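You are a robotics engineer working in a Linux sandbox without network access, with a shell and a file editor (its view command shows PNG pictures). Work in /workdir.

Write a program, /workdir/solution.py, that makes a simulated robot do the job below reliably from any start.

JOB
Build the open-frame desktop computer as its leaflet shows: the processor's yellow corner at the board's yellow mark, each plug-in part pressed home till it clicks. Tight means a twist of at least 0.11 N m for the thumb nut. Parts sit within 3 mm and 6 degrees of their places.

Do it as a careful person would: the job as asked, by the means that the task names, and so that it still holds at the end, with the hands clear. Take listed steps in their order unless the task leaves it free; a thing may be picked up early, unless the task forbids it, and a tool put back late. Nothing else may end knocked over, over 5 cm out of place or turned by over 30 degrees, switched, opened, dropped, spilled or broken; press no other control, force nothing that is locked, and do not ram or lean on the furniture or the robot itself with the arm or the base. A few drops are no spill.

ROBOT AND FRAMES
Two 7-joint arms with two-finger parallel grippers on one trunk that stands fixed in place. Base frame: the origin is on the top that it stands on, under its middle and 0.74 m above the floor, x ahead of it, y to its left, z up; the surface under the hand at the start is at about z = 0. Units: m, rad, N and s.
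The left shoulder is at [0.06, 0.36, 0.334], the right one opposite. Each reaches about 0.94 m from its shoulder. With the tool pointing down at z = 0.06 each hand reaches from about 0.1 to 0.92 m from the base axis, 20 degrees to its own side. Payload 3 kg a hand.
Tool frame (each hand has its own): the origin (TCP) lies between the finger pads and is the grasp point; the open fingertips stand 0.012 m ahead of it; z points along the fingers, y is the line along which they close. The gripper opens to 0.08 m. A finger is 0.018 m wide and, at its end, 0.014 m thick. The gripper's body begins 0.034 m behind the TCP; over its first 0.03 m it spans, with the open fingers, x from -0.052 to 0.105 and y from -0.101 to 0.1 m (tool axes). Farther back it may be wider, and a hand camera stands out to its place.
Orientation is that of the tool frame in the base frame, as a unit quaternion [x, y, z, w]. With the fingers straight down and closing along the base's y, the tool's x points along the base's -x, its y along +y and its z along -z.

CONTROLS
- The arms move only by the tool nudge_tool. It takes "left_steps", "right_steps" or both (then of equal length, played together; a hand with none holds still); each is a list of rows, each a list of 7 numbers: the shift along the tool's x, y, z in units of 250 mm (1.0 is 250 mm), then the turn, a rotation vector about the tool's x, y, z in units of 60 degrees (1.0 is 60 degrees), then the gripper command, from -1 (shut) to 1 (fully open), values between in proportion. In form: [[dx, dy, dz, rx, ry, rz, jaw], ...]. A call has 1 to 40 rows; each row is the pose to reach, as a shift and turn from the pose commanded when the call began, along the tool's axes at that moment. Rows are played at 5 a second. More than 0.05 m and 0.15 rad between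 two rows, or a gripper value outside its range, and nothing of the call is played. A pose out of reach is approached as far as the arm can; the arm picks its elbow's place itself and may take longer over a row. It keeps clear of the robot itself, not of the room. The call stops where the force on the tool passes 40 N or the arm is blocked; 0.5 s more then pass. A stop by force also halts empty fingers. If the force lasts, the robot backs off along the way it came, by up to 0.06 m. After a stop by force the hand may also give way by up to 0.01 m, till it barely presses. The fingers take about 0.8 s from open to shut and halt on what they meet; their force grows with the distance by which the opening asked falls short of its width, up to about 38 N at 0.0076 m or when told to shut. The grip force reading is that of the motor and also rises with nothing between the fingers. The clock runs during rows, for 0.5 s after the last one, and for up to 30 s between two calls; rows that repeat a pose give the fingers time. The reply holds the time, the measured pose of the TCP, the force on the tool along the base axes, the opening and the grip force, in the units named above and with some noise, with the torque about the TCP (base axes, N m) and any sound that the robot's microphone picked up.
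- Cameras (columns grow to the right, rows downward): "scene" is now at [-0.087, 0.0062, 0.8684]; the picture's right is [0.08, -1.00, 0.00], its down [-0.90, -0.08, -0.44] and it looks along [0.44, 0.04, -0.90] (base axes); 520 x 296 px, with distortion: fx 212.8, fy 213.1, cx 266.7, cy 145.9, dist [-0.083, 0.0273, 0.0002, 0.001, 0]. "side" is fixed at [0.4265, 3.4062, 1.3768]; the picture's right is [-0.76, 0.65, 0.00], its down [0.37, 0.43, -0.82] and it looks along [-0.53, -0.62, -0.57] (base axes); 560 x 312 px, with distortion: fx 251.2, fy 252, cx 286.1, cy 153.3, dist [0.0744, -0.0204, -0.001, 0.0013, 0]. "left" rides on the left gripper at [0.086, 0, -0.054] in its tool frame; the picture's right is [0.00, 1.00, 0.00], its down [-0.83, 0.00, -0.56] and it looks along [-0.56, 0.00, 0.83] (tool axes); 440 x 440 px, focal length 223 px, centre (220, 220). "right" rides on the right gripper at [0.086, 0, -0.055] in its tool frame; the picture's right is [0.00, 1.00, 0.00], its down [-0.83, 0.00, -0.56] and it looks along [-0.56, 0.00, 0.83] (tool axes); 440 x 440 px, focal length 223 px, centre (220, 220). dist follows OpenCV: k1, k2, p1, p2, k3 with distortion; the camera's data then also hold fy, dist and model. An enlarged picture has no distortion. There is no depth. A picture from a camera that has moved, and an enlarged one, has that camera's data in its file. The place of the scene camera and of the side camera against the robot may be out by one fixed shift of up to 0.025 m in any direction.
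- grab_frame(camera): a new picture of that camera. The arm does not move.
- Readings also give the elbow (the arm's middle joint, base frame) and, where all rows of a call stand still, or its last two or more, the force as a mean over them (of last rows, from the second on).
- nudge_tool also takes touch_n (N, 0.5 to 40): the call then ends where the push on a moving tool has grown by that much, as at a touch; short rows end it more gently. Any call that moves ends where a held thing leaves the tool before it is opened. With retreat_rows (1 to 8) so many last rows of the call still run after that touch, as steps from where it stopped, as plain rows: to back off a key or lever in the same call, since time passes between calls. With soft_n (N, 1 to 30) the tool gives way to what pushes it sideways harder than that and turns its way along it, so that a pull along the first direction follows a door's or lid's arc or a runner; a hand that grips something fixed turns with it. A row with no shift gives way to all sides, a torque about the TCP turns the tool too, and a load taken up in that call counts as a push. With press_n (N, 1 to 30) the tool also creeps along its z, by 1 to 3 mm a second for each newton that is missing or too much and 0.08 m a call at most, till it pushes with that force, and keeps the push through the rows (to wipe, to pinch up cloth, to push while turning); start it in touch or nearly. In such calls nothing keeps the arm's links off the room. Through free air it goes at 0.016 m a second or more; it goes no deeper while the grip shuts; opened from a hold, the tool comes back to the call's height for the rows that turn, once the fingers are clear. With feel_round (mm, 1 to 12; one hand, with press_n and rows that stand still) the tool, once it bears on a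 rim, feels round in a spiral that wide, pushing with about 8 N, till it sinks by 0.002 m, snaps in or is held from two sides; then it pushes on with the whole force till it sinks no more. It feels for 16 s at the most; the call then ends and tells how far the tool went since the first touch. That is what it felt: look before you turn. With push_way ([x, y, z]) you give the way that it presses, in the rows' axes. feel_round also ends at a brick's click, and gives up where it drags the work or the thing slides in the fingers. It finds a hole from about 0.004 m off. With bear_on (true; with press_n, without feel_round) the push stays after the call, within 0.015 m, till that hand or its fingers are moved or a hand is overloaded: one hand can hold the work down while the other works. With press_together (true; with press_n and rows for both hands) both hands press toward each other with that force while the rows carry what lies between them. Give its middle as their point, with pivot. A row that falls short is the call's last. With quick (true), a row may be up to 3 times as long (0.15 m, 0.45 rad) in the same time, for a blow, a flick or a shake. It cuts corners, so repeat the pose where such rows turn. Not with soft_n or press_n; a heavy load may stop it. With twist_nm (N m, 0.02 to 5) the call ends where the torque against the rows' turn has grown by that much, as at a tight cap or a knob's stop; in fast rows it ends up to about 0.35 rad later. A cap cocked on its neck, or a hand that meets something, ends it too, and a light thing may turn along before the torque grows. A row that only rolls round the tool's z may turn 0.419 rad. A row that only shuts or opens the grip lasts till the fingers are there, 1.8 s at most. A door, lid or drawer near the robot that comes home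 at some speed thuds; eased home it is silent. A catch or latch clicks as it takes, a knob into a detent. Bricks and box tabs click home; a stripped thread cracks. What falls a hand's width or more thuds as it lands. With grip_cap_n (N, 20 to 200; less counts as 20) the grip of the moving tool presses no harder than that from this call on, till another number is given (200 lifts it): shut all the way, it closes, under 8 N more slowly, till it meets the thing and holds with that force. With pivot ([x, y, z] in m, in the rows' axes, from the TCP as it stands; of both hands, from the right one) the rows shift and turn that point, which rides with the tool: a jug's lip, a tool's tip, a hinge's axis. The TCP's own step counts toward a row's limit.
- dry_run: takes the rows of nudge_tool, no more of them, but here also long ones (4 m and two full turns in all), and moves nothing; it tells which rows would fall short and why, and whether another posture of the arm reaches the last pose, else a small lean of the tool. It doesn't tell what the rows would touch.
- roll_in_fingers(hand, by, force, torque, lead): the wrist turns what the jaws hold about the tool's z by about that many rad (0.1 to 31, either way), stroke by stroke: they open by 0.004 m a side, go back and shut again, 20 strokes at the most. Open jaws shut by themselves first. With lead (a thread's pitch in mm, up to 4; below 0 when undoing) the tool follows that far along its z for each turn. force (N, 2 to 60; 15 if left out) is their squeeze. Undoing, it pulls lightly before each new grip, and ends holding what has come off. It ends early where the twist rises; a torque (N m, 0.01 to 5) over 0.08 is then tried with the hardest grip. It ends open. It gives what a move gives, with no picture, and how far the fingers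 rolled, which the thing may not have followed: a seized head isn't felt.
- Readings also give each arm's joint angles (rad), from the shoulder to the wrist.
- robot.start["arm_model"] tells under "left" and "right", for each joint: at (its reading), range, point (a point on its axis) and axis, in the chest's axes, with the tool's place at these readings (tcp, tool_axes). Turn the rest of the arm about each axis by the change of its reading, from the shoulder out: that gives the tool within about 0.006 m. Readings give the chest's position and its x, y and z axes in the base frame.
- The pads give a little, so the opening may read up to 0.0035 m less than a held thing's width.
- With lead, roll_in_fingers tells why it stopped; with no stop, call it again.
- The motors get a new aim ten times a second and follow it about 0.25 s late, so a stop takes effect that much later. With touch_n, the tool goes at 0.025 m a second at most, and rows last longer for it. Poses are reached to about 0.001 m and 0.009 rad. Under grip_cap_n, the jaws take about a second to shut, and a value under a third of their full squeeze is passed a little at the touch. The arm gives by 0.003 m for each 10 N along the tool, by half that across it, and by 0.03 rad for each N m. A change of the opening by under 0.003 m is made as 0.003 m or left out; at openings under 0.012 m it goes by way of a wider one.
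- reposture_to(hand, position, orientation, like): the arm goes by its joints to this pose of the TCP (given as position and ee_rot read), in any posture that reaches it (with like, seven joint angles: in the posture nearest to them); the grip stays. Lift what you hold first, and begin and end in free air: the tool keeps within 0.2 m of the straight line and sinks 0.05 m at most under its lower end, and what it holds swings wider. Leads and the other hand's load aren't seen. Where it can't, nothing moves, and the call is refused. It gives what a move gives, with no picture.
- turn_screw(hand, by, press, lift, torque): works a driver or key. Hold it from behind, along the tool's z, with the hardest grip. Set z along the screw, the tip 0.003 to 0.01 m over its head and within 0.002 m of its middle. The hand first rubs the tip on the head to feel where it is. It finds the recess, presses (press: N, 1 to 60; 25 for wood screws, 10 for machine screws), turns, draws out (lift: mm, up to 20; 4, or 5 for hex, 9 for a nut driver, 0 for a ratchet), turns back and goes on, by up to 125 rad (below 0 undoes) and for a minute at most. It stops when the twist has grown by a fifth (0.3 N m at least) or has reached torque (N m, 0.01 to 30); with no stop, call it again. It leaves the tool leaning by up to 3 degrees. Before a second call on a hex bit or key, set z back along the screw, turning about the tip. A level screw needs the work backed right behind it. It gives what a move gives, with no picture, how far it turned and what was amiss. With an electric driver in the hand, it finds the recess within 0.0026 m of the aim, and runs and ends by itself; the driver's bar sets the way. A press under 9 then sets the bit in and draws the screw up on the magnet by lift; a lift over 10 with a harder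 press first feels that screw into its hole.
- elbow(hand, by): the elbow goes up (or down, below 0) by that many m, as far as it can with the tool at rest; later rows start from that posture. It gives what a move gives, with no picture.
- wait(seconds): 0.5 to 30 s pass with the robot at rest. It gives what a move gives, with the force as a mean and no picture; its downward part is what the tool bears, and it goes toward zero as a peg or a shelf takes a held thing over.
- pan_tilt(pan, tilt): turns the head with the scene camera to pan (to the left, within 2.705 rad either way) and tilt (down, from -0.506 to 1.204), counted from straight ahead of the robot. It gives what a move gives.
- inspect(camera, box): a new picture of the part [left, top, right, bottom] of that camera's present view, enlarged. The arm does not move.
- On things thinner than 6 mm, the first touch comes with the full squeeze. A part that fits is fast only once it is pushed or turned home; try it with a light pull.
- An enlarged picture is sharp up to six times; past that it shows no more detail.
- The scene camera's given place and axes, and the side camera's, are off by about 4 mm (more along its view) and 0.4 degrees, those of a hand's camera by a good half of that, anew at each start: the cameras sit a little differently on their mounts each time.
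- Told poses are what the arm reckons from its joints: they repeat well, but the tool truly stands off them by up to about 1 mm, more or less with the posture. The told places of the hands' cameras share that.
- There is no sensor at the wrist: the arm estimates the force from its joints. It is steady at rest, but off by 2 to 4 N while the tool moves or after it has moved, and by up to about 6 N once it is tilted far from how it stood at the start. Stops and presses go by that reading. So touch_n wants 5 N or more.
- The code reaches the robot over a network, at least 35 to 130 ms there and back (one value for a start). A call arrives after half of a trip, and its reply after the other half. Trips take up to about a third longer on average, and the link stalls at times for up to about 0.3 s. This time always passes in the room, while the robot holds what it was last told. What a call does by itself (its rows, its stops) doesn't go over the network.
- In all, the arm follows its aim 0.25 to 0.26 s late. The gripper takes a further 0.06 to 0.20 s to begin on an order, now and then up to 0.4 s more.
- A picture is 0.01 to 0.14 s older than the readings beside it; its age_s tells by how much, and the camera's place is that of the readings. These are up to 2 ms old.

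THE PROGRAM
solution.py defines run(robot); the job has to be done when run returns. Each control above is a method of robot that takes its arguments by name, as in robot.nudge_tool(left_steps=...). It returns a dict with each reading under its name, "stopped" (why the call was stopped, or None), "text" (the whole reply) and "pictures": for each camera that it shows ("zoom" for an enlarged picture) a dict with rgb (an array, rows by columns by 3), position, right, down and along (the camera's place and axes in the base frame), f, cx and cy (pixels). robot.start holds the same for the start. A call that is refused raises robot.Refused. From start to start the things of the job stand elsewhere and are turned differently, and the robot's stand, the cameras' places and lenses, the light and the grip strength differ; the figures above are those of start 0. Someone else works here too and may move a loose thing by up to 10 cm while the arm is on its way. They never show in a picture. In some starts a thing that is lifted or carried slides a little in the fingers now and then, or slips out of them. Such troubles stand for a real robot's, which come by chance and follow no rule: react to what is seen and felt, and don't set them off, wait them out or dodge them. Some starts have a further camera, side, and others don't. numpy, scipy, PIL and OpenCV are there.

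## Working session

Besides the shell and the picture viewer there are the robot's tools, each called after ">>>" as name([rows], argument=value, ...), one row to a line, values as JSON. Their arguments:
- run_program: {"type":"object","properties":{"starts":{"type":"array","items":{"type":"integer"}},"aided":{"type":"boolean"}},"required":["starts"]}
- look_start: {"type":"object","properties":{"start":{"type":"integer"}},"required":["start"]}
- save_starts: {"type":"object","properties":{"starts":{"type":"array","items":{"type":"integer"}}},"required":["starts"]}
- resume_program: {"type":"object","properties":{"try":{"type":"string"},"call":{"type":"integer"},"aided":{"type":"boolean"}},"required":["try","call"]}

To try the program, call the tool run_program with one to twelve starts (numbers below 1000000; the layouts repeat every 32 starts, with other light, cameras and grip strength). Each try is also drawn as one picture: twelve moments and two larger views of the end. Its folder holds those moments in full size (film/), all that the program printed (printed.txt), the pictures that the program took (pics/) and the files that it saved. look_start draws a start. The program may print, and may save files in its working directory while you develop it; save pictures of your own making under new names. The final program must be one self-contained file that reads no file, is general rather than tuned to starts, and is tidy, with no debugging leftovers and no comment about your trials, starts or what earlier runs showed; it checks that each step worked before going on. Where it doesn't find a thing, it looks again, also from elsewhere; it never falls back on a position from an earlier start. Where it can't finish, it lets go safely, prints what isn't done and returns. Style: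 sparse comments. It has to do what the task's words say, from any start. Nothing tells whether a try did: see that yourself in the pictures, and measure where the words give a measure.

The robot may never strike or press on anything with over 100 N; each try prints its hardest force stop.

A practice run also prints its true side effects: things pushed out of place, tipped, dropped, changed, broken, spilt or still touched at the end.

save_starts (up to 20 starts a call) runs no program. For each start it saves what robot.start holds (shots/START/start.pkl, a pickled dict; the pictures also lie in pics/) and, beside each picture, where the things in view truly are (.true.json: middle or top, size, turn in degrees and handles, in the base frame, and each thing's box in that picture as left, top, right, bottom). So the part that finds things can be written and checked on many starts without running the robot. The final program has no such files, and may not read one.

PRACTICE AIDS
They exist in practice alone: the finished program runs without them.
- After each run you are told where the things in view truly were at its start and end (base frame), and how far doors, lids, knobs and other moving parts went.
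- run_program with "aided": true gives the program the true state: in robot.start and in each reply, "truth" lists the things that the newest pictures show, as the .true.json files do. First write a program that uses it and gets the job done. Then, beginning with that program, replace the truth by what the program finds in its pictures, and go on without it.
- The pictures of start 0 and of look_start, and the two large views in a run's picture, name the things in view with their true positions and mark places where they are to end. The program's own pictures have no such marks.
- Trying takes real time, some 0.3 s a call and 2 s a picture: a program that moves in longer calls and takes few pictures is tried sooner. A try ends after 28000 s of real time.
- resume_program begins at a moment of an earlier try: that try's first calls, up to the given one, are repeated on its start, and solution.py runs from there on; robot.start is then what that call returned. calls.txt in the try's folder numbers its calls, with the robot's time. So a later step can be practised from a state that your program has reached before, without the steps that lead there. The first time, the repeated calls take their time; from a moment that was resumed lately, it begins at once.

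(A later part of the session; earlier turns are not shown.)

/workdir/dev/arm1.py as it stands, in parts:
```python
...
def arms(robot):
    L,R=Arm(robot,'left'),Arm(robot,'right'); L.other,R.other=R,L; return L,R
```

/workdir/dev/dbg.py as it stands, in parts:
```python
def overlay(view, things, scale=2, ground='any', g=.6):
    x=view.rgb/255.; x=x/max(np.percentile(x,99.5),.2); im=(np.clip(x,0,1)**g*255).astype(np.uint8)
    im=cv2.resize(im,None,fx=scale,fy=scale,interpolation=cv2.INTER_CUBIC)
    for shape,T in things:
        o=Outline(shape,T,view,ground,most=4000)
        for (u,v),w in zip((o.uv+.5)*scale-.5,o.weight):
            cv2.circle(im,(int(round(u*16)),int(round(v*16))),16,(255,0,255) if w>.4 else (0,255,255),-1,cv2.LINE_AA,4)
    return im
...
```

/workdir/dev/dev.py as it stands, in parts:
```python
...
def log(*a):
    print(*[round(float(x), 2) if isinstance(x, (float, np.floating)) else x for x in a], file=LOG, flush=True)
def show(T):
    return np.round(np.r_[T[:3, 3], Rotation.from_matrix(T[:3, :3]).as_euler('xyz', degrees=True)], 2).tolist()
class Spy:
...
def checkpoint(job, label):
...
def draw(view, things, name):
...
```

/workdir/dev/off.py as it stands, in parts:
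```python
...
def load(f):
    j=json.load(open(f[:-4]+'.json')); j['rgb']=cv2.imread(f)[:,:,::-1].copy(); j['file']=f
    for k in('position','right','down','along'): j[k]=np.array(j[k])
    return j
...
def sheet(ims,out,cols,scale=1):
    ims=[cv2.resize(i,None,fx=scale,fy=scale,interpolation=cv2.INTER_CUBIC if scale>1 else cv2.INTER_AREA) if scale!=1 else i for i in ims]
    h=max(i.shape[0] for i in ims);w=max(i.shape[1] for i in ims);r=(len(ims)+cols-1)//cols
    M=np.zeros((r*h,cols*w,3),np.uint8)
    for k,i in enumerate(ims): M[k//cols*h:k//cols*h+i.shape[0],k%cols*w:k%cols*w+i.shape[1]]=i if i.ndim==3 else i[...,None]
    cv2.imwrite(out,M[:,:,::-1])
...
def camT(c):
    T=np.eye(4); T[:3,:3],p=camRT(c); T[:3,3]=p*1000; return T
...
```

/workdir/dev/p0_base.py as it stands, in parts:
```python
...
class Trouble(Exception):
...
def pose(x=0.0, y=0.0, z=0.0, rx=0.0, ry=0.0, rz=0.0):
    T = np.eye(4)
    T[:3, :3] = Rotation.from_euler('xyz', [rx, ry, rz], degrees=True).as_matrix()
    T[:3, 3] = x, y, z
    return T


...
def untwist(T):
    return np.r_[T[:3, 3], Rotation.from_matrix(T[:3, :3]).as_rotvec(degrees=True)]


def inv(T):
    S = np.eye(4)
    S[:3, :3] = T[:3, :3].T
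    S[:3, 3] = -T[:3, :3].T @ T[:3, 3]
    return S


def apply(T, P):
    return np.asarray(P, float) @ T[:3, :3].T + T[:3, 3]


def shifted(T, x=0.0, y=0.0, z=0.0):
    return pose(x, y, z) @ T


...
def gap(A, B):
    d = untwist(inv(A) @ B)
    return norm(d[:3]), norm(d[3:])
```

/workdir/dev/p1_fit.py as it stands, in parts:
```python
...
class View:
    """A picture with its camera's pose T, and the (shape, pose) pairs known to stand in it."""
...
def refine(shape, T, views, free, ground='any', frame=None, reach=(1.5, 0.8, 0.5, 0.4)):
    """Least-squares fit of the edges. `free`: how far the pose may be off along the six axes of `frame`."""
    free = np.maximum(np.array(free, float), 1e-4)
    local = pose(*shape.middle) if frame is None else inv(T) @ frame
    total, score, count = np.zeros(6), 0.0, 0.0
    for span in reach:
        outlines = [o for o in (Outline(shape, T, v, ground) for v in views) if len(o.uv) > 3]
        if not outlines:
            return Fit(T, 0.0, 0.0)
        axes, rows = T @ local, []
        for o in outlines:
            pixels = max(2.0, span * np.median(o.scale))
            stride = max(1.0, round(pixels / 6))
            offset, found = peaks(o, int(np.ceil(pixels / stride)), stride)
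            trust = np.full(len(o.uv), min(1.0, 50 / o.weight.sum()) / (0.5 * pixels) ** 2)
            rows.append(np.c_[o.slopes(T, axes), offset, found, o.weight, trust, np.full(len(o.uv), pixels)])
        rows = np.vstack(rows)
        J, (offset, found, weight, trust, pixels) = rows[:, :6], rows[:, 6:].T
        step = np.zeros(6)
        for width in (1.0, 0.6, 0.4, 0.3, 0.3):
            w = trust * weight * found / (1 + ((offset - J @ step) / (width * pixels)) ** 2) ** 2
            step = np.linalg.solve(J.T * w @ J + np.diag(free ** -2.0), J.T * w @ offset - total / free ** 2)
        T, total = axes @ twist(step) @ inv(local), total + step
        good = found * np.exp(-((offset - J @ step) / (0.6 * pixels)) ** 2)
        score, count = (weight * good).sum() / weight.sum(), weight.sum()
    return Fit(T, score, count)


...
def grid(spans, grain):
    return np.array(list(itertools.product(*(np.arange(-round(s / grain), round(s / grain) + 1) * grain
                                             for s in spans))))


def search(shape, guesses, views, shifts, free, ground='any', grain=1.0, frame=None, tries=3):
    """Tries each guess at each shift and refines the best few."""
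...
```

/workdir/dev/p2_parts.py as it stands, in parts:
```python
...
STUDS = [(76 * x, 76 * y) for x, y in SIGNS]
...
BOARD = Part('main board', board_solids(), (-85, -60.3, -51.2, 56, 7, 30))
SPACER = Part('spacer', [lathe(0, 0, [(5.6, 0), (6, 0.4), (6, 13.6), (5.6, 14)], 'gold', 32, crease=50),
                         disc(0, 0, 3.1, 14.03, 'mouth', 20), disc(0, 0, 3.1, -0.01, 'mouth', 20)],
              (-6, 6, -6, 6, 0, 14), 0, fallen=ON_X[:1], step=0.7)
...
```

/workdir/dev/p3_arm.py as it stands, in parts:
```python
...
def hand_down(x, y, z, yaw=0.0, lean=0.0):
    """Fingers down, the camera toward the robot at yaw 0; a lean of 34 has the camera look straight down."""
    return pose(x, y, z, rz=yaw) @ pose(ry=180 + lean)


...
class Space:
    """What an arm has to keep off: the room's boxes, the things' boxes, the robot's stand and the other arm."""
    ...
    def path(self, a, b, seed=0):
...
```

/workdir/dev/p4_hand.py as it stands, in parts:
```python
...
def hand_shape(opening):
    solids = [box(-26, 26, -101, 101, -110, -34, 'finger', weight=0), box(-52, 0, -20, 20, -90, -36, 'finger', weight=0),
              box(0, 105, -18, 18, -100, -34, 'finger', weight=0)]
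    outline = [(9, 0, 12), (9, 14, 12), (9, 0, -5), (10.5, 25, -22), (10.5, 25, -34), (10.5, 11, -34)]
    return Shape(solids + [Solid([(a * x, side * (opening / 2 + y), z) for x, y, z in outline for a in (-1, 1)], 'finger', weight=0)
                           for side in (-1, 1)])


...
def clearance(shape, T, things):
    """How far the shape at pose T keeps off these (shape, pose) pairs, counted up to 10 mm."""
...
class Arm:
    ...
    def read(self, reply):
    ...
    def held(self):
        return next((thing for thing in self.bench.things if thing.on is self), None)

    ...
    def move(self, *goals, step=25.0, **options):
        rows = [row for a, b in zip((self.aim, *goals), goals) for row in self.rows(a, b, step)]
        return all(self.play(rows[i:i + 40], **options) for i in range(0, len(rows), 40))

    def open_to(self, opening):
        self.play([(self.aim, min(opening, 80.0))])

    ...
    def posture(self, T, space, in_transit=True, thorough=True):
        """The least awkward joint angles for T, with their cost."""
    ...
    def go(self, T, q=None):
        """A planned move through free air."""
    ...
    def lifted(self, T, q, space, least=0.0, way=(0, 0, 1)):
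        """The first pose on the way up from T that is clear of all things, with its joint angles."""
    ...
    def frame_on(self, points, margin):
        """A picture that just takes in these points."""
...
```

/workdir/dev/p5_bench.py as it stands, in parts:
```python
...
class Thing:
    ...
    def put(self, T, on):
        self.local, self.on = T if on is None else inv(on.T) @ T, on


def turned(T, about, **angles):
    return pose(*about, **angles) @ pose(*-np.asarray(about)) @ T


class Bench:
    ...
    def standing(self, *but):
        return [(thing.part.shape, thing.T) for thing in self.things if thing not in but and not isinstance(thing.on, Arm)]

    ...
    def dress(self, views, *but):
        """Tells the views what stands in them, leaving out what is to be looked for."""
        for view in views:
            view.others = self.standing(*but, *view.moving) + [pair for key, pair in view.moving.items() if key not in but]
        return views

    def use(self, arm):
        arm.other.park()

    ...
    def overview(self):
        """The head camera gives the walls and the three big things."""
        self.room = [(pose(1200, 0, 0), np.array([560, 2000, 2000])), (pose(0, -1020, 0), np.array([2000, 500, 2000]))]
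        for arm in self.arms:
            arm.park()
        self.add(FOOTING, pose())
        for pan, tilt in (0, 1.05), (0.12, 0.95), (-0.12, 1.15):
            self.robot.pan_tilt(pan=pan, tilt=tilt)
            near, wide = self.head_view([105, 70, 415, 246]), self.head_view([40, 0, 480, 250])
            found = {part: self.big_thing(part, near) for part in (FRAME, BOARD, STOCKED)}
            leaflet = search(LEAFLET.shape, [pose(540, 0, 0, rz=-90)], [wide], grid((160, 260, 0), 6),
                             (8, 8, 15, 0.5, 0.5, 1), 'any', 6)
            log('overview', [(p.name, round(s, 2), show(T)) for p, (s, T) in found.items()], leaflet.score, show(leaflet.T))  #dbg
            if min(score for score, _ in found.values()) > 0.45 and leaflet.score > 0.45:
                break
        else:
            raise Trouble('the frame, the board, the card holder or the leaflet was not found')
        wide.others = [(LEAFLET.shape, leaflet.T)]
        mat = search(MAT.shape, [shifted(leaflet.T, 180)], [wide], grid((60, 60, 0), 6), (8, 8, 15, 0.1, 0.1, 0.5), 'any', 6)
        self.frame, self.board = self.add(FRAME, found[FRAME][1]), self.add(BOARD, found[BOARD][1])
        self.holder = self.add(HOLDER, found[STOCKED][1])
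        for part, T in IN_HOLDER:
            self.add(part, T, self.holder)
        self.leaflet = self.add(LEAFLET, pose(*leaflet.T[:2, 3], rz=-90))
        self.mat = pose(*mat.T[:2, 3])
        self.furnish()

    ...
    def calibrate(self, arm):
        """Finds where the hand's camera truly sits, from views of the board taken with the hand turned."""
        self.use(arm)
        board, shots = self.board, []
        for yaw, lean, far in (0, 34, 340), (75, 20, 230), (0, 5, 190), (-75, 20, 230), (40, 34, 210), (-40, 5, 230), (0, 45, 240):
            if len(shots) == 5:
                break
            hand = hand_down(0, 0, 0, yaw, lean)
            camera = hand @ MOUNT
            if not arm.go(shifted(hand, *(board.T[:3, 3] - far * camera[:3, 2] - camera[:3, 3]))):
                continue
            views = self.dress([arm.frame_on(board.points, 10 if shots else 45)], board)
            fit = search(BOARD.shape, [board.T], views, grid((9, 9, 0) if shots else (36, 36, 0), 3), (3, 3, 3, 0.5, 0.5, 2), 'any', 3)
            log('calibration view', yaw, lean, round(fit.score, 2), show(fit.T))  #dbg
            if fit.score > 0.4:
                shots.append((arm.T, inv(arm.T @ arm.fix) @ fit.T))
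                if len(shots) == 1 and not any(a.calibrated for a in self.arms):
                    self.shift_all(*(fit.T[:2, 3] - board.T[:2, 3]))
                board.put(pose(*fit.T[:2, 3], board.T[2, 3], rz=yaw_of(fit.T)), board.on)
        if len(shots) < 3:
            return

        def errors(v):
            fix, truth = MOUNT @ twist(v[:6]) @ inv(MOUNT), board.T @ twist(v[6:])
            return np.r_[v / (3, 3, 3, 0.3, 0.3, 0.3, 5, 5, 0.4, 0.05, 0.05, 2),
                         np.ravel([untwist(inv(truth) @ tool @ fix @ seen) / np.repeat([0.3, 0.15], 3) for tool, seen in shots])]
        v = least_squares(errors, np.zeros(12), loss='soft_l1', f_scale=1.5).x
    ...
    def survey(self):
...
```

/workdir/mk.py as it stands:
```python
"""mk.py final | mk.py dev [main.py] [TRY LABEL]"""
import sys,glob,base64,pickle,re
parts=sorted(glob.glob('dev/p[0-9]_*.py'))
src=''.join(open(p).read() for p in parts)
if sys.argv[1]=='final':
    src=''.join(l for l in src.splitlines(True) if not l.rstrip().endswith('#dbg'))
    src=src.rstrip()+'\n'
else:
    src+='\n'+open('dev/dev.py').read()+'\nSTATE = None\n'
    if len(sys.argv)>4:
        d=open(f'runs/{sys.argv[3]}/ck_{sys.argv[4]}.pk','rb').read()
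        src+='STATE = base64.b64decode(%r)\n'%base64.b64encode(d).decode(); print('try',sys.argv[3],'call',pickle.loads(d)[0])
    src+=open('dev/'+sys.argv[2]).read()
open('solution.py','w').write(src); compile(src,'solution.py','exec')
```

```bash
cd /workdir; cat >> dev/off.py <<'E'
def pics(run):
    return {int(os.path.basename(f)[:3]):load(f) for f in sorted(glob.glob(f'/workdir/runs/{run}/pics/*_zoom.png'))}
E
cat > t1.py <<'E'
import sys; sys.path.insert(0,'dev')
from off import *
P=pics('010_start0'); print(list(P))
ks=list(P)[4:9]; ims=[]
for k in ks:
    v=View(P[k],camT(P[k]))
    f=search(BOARD.shape,[pose(346,330,24,rz=-92)],[v],grid((6,6,0),2),(30,30,30,5,5,5),'table',2)
    f=refine(BOARD.shape,f.T,[v],(30,30,30,5,5,5),'table')
    print(k,'%.2f'%f.score,show(f.T),show(v.T),v.f); ims.append(overlay(v,[(BOARD.shape,f.T)],1.2))
sheet(ims,'v/a.png',3)
E
python3 t1.py; grep -n picture runs/010_start0/log.txt | head -9
```

```text
[6, 7, 9, 10, 13, 15, 21, 26, 29, 31, 33, 36, 38, 40, 43, 46, 49, 51, 53]
13 0.60 [347.89, 330.07, 25.88, -0.02, 0.35, -91.79] [350.5, 323.0, 362.3, 179.92, 0.24, 89.78] 540.5
15 0.58 [343.74, 331.71, 25.94, -0.26, -0.09, -91.71] [333.2, 276.9, 245.8, 165.81, 0.05, 165.31] 432.5
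21 0.54 [346.64, 331.9, 25.83, -0.03, -0.23, -91.8] [250.6, 332.1, 189.4, 150.89, 0.25, 89.96] 343.0
26 0.59 [347.68, 327.71, 25.77, 0.13, -0.24, -91.71] [331.1, 385.7, 246.1, 165.67, 0.04, 15.05] 431.0
29 0.61 [346.14, 332.08, 25.44, -0.1, 0.29, -91.73] [347.3, 327.6, 232.6, 179.98, -0.04, 130.19] 352.5
2:#5 picture scene
3:#6 picture scene
6:#8 picture scene
7:#9 picture scene
9:#11 picture left
11:#13 picture left
13:#18 picture left
15:#22 picture left
17:#24 picture left
```

View /workdir/v/a.png

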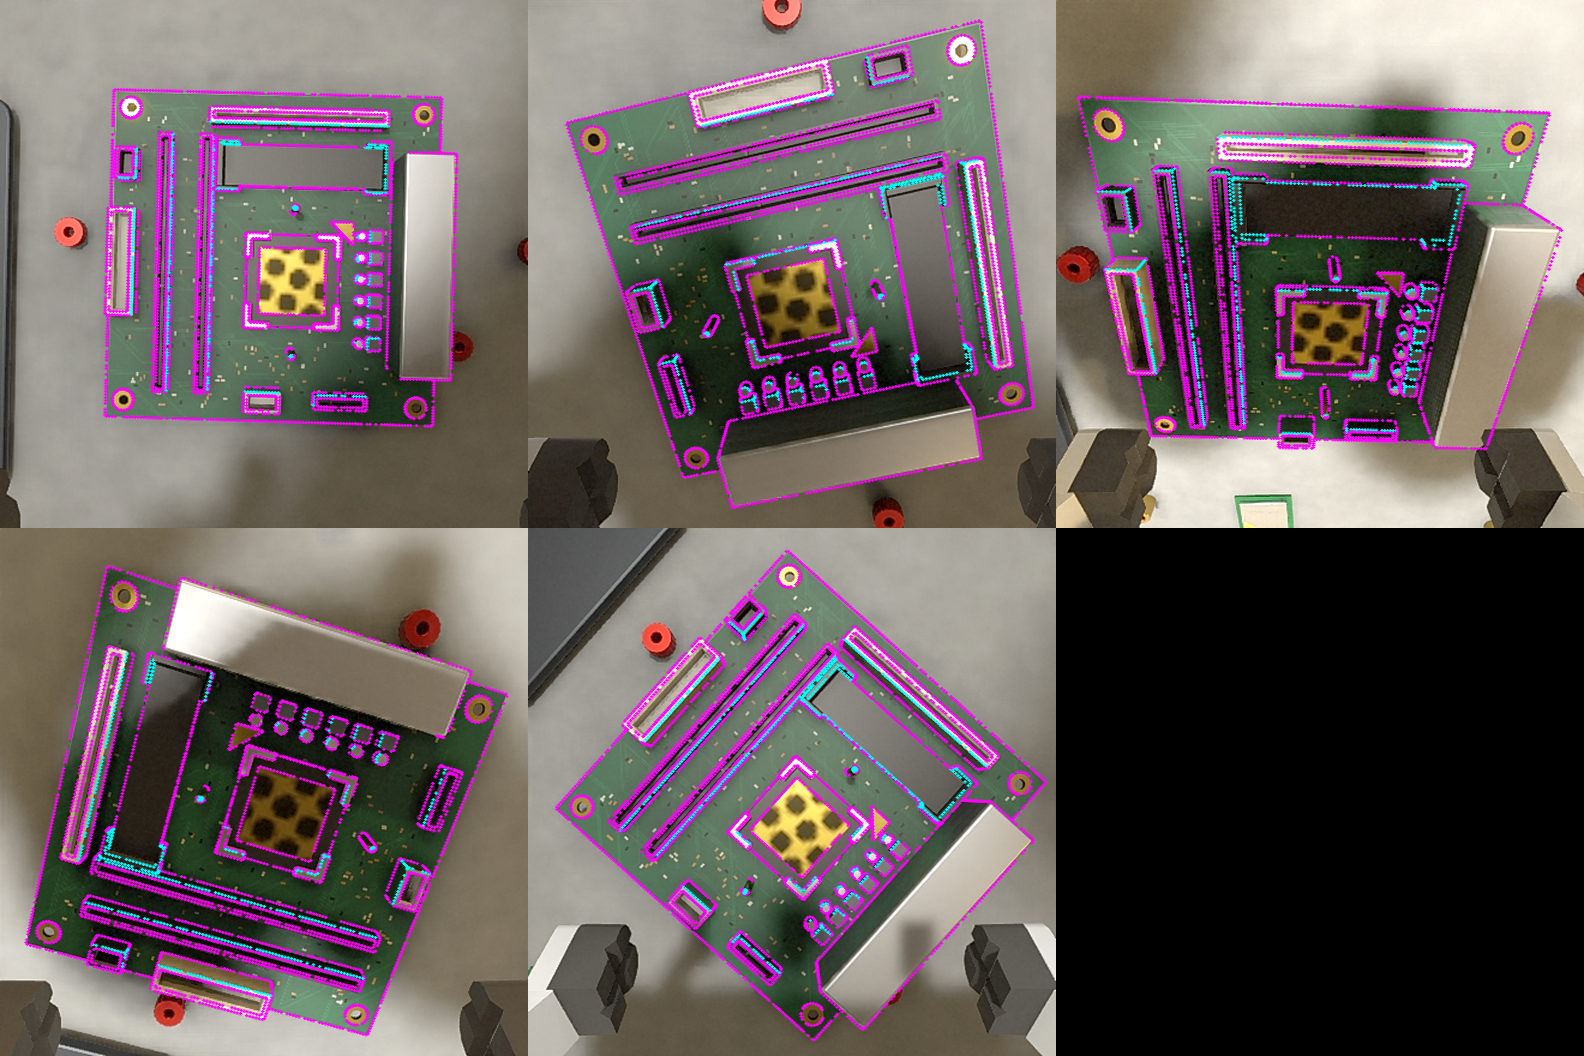

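```bash
cd /workdir; python3 - <<'E'
s=open('dev/p1_fit.py').read()
s=s.replace("min(1.0, 50 / o.weight.sum()) / (0.5 * pixels) ** 2)","min(1.0, 100 / o.weight.sum()) / (0.4 * max(1.0, span * np.median(o.scale))) ** 2)")
open('dev/p1_fit.py','w').write(s)
s=open('dev/p5_bench.py').read()
a=s.index("        for yaw, lean, far in (0, 34, 340)"); b=s.index("            log('calibration view'")
s=s[:a]+'''        for yaw, lean, x, z in ((0, 34, 40, 250), (0, 0, 0, 80), (80, 0, 0, 80), (-80, 0, 0, 80), (0, 34, 40, 90),
                                (45, 10, 0, 110), (-45, 10, 0, 110), (0, 20, 20, 170)):
            if len(shots) == 5:
                break
            if not arm.go(hand_down(*board.T[:3, 3], yaw, 0) @ pose(-x, 0, -z, ry=lean)):
                continue
            views = self.dress([arm.frame_on(board.points, 0 if shots else 45)], board)
            fit = search(BOARD.shape, [board.T], views, grid((9, 9, 0) if shots else (36, 36, 0), 3), (9, 9, 9, 2, 2, 3), 'any', 3)
'''+s[b:]
s=s.replace("np.r_[v / (3, 3, 3, 0.3, 0.3, 0.3, 5, 5, 0.4, 0.05, 0.05, 2)","np.r_[v / (3, 3, 3, 0.4, 0.4, 0.4, 5, 5, 0.4, 0.05, 0.05, 2)").replace("np.repeat([0.3, 0.15], 3)","np.array([0.3, 0.3, 0.4, 0.3, 0.3, 0.15])")
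s=s.replace("if min(score for score, _ in found.values()) > 0.45 and","if min(score for score, _ in found.values()) > 0.35 and")
open('dev/p5_bench.py','w').write(s)
E
cat > dev/p6_grip.py <<'E'
# ---------------------------------------------------------------- choosing a grip

class Seat:
    """Where a part belongs on its `base`. It meets the base `mouth` above there, and stands by itself from `stands` down."""

    def __init__(self, part, base, T, mouth, stands=0.0, push=0.0):
        self.part, self.base, self.local, self.mouth, self.stands, self.push = part, base, T, mouth, stands, push

    @property
    def T(self):
        return self.base.T @ self.local


class Grip:
    """The tool's pose in the part's frame; the fingertips reach `depth` past the face that they come from."""

    def __init__(self, T, width, depth, cost):
        self.T, self.width, self.depth, self.cost = T, width, depth, cost


def grips(part, way, tilts=(0,)):
    """Grips that come along `way`, one of the part's axes."""
    body, found = part.body, []
    size, middle, down = body[:, 1] - body[:, 0], body.mean(1), np.abs(way).argmax()
    for across, sign in itertools.product({0, 1, 2} - {down}, (1, -1)):
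        if size[across] > 68 or (down == 2 and part.turns != 1 and sign < 0) or (down == 2 and part.turns in (0, 4) and across == 0):
            continue
        T = np.eye(4)
        T[:3, 1], T[:3, 2] = sign * np.eye(3)[across], way
        T[:3, 0] = np.cross(T[:3, 1], T[:3, 2])
        length = size[3 - down - across]
        depths = sorted({min(d, size[down] - 0.3) for d in (3.3, 4.5, 6, 8, 11, 14, 18, 22)})
        offsets = [0] if down == 2 and not part.turns else np.linspace(-1, 1, 9 if length > 45 else 5) * max(length / 2 - 9, 2 if down == 2 else 12)
        for depth, offset, tilt in itertools.product(depths, offsets, tilts):
            G = T.copy()
            G[:3, 3] = middle + way * (depth - size[down] / 2) + offset * T[:3, 0]
            overlap = min(18, length, length / 2 + 9 - abs(offset))
            cost = 7 / depth + 3 * (1 - overlap / min(18, length)) + abs(offset) / 25 + abs(tilt) / 12 + size[across] / 100
            found.append(Grip(G @ pose(ry=tilt) @ pose(z=-12), size[across], depth, cost))
    return sorted(found, key=lambda grip: grip.cost)


def equals(part, T):
    """The poses that leave the part looking as it does at T."""
    return [T @ pose(rz=turn) for turn in np.arange(0, 360, 360 / (part.turns or 24))]


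def room_for(tool, opening, things):
    hand = hand_shape(round(2 * opening) / 2)
    return min(clearance(hand, tool, things), 0.8 + apply(tool, hand.points)[:, 2].min())


def tightness(room):
    return np.inf if room < 0.3 else 1.5 / (room + 0.3)


class Planner:
    def __init__(self, bench, thing):
        self.bench, self.thing, self.efforts = bench, thing, {}
        self.things = bench.standing(thing)

    def effort(self, arm, T):
        key = arm, tuple(np.round(T[:3, 3] / 30)), tuple(np.round(T[:3, :3].ravel() * 3))
        if key not in self.efforts:
            space = Space(arm.chain, self.bench.room, [], ())
            self.efforts[key] = 0.4 * arm.posture(T, space, False, abs(T[2, 2]) < 0.8)[0]
        return self.efforts[key]

    def taking(self, tool, grip):
        """The cost of taking the thing with the tool there, and how far to open for it."""
        if any(gap(tool, T)[0] < 3 and gap(tool, T)[1] < 10 for T in self.thing.refused):
            return np.inf, None
        options = []
        for extra in 16, 10, 6:
            opening = max(12, min(80, grip.width + extra))
            room = room_for(tool, opening, self.things)
            options.append((tightness(room) + 4 / extra, opening))
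            if room > 3:
                break
        return min(options)

    def setting(self, tool, grip, seat):
        """The cost of setting the thing down with the tool there, and how far above its seat to let go."""
        options = [(np.inf, 0.0)]
        for rise in np.unique(np.linspace(0, seat.stands, 3)):
            above = shifted(tool, z=rise)
            room = min(room_for(above, opening, self.things) for opening in (grip.width, max(12, grip.width + 4)))
            options.append((tightness(room) + (0.7 + rise / 3 if rise else 0), rise))
            if room > 2:
                break
        return min(options)

    def easiest(self, arm, options):
        """Of (cost, extra, tool) options, the best once the arm's effort is counted."""
        best = np.inf, None, None
        for cost, extra, tool in sorted(options, key=lambda option: option[0] + awkward(option[2])):
            if cost + awkward(tool) >= best[0]:
                break
            best = min(best, (cost + awkward(tool) + self.effort(arm, tool), extra, tool), key=lambda option: option[0])
        return best

    def direct(self, seat, arms):
        """One hand takes the thing from above and sets it in: (cost, arm, grip, opening, tool at the thing)."""
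        part, best = self.thing.part, (np.inf,)
        for grip in grips(part, np.array([0, 0, -1.0])):
            if grip.cost + 0.5 >= best[0]:
                break
            ends = [(*self.setting(T @ grip.T, grip, seat), T @ grip.T) for T in equals(part, seat.T)]
            if grip.cost + min(end[0] for end in ends) >= best[0]:
                continue
            starts = [(*self.taking(T @ grip.T, grip), T @ grip.T) for T in equals(part, self.thing.T)]
            for arm in arms:
                start, end = self.easiest(arm, starts), self.easiest(arm, ends)
                if grip.cost + start[0] + end[0] < best[0]:
                    best = grip.cost + start[0] + end[0], arm, grip, *start[1:]
        return best


def awkward(tool):
    return 0.1 * (1 + tool[0, 0])


E
cat > dev/p7_job.py <<'E'
# ---------------------------------------------------------------- the job

def world_axes(part, T):
    return pose(*apply(T, part.shape.middle))


class Job:
    def __init__(self, robot):
        self.robot, self.bench = robot, Bench(robot)

    def hover(self, arm, tool, height, points, margin):
        """Brings the tool `height` short of its pose, with a picture from aside and one from there."""
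        bench = self.bench
        bench.use(arm)
        space = arm.space()
        q = arm.posture(tool, space, False)[1]
        if q is None:
            return None
        near, options = tool @ pose(z=-height), []
        for k, (x, y) in enumerate([(-60, 0), (-35, 40), (-35, -40), (0, 50), (0, -50), (45, 0), (0, 0)]):
            free, above, angles = arm.lifted(near @ pose(x, y), q, space, 30)
            options.append((min(free, 15) - k / 2, above, angles))
            if free > 14:
                break
        _, above, q = max(options, key=lambda option: option[0])
        if not arm.go(above, q):
            return None
        views = [arm.frame_on(points, margin)]
        over = shifted(near, z=above[2, 3] - near[2, 3])
        if not (arm.move(over) and arm.move(near, touch_n=8)):
            arm.move(over)
            return None
        return views + [arm.frame_on(points, margin)]

    def locate(self, thing, views):
        """Corrects the pose of a part that lies about or stands in the holder."""
        part, T = thing.part, thing.T
        self.bench.dress(views, thing)
        spin = 0 if part.turns == 0 and abs(T[2, 2]) > 0.9 else 4
        guesses = [turned(T, thing.middle, rz=k * spin) for k in ((0, -1, 1) if spin else (0,))]
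        fit = search(part.shape, guesses, views, grid((7.5, 7.5, 0), 1.5), (3, 3, 1.5, 0.3, 0.3, spin), 'table', 1.5, world_axes(part, T))
        log('locate', part.name, fit.score, show(fit.T), 'moved', untwist(inv(T) @ fit.T))  #dbg
        for k, v in enumerate(views): draw(v, [(part.shape, fit.T)], '%03d_loc%d' % (self.robot.n, k))  #dbg
        if fit.score > 0.4:
            thing.put(fit.T, thing.on)
        return fit.score > 0.4

    def regard(self, arm):
        """Corrects the pose of the held part."""
        thing = arm.held
        views = self.bench.dress([arm.frame_on(thing.points, 6)], thing)
        fit = refine(thing.part.shape, thing.T, views, (0.4, 0.5, 0.3, 0.5, 1, 0.5), 'any', arm.T)
        free = refine(thing.part.shape, fit.T, views, (5, 1, 5, 1, 5, 1), 'any', arm.T)
        log('regard', thing.part.name, fit.score, untwist(inv(arm.T) @ fit.T @ inv(thing.local)), free.score, untwist(inv(arm.T) @ free.T @ inv(thing.local)))  #dbg
        draw(views[0], [(thing.part.shape, fit.T)], '%03d_held' % self.robot.n)  #dbg
        thing.put(fit.T, arm)
        return fit.score > 0.35

    def take(self, thing, seat):
        for _ in range(5):
            plan = Planner(self.bench, thing).direct(seat, [arm for arm in self.bench.arms if arm.calibrated])
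            if not np.isfinite(plan[0]):
                raise Trouble(f'no grip on the {thing.part.name}')
            cost, arm, grip, opening, tool = plan
            log('plan', thing.part.name, cost, arm.side, 'grip', show(grip.T), 'depth', grip.depth, 'open', opening, show(tool))  #dbg
            thing.put(tool @ inv(grip.T), thing.on)
            arm.open_to(max(opening, 50))
            views = self.hover(arm, tool, grip.depth + 18, thing.points, 12)
            if views is None or not self.locate(thing, views):
                continue
            tool = thing.T @ grip.T
            arm.open_to(opening)
            arm.move(tool @ pose(z=-grip.depth - 18))
            if not arm.move(tool, touch_n=7):
                log('touched', untwist(inv(tool) @ arm.T))  #dbg
            log('at grip', untwist(inv(tool) @ arm.T))  #dbg
            arm.open_to(0)
            log('width', arm.width, 'for', grip.width, untwist(inv(tool) @ arm.T))  #dbg
            thing.put(thing.T, arm)
            thing.local[1, 3] = inv(grip.T)[1, 3]
            arm.move(arm.aim @ pose(z=-25), step=10)
            arm.rise()
            self.regard(arm)
            return arm

    def align(self, arm, seat):
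        thing, base = arm.held, seat.base
        planner = Planner(self.bench, thing)
        grip = Grip(inv(thing.local), arm.width + 1, 0, 0)
        ends = [(*planner.setting(T @ grip.T, grip, seat), T @ grip.T) for T in equals(thing.part, seat.T)]
        _, rise, tool = planner.easiest(arm, ends)
        seat.local = inv(base.T) @ tool @ thing.local
        points = apply(seat.T, thing.part.shape.points)
        views = self.hover(arm, tool, seat.mouth + 18, points, 45)
        self.bench.dress(views, base)
        fit = search(base.part.shape, [base.T], views, grid((6, 6, 0), 1.5), (3, 3, 1, 0.1, 0.1, 1), 'table', 1.5, pose(*seat.T[:3, 3]))
        log('base', fit.score, untwist(inv(seat.T) @ fit.T @ seat.local))  #dbg
        for k, v in enumerate(views): draw(v, [(base.part.shape, fit.T)], '%03d_base%d' % (self.robot.n, k))  #dbg
        base.put(fit.T, base.on)
        self.regard(arm)
        return rise

    def tool_at(self, arm, seat, rise):
        return shifted(seat.T, z=rise) @ inv(arm.held.local)

    def offset(self, arm, seat):
        return untwist(inv(seat.T) @ arm.held.T)

    def let_go(self, arm, seat):
        thing = arm.held
        arm.open_to(max(12, arm.width + 6))
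        thing.put(seat.T, seat.base)
        thing.fitted = True
        arm.move(arm.aim @ pose(z=-45), step=12)
        arm.rise()


E
cat > dev/m1.py <<'E'
def run(robot):
    robot=Spy(robot)
    try:
        job=Job(robot); b=job.bench
        b.overview(); b.calibrate(b.arms[0]); b.survey()
        checkpoint(job,'survey')
        def simple(thing,seat):
            arm=job.take(thing,seat); job.align(arm,seat)
            arm.move(job.tool_at(arm,seat,seat.mouth+18)); arm.move(job.tool_at(arm,seat,seat.mouth+2),step=8); log('offset',job.offset(arm,seat))
            arm.move(job.tool_at(arm,seat,-4),touch_n=7); log('offset',job.offset(arm,seat))
            job.let_go(arm,seat)
        for (x,y),t in zip(STUDS,[t for t in b.things if t.part is SPACER]):
            simple(t,Seat(SPACER,b.frame,pose(x,y,10),28))
        checkpoint(job,'spacers')
        simple(b.board,Seat(BOARD,b.frame,pose(0,0,27),14))
        b.frame.put(b.frame.T,None); T=b.board.T; b.board.put(T,None); b.frame.put(b.frame.T,b.board)
        checkpoint(job,'board')
        b.calibrate(b.arms[1])
        checkpoint(job,'right')
    except Exception: log(traceback.format_exc()); print('EXC')
E
python3 mk.py dev m1.py
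```

```text
(no output)
```

>>> run_program(starts=[0])

```text
start 0: the program ran to its end; ended at 266 s after 204 calls; force stops 0; side effects: none; picture: runs/011_start0/film.png
truly, at the start (base frame, m): open computer frame middle [0.363, 0.08, 0.019], turned -91.0 degrees; main board middle [0.346, 0.33, 0.036], turned -92.0 degrees; brass spacer middle [0.515, 0.217, 0.007], turned 65.0 degrees; brass spacer middle [0.544, 0.466, 0.007], turned 140.0 degrees; processor middle [0.53, 0.299, 0.002], turned 92.0 degrees; thumb nut middle [0.395, 0.43, 0.005], turned 117.0 degrees; thumb nut middle [0.587, 0.47, 0.005], turned 130.0 degrees; memory module middle [0.396, -0.092, 0.026], turned -90.0 degrees; memory module middle [0.396, -0.13, 0.026], turned -90.0 degrees; graphics card middle [0.158, -0.147, 0.01], turned 89.0 degrees; power module middle [0.421, -0.175, 0.029], turned -90.0 degrees; power button module middle [0.282, -0.291, 0.016], turned -79.0 degrees; drive module middle [0.516, -0.189, 0.007], turned -74.0 degrees; heat sink middle [0.541, 0.085, 0.02], turned -90.0 degrees; cooling fan middle [0.534, -0.063, 0.007], turned -91.0 degrees; computer leaflet middle [0.683, 0.09, 0.133], turned -90.0 degrees
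truly, at the end (base frame, m): open computer frame middle [0.362, 0.08, 0.019], turned -92.0 degrees; main board middle [0.364, 0.08, 0.039], turned -91.0 degrees; brass spacer middle [0.279, 0.159, 0.018], turned 89.0 degrees; brass spacer middle [0.412, 0.007, 0.018], turned 87.0 degrees; processor middle [0.53, 0.299, 0.002], turned 92.0 degrees; thumb nut middle [0.395, 0.43, 0.005], turned 117.0 degrees; thumb nut middle [0.587, 0.47, 0.005], turned 130.0 degrees; thumb nut middle [0.331, 0.22, 0.005], turned -1.0 degrees; memory module middle [0.396, -0.092, 0.026], turned -90.0 degrees; memory module middle [0.396, -0.13, 0.026], turned -90.0 degrees; graphics card middle [0.158, -0.147, 0.01], turned 89.0 degrees; wireless card middle [0.434, -0.265, 0.025], turned -90.0 degrees; power module middle [0.421, -0.175, 0.029], turned -90.0 degrees; drive module middle [0.516, -0.189, 0.007], turned -74.0 degrees; heat sink middle [0.541, 0.085, 0.02], turned -90.0 degrees; cooling fan middle [0.534, -0.063, 0.007], turned -91.0 degrees
```

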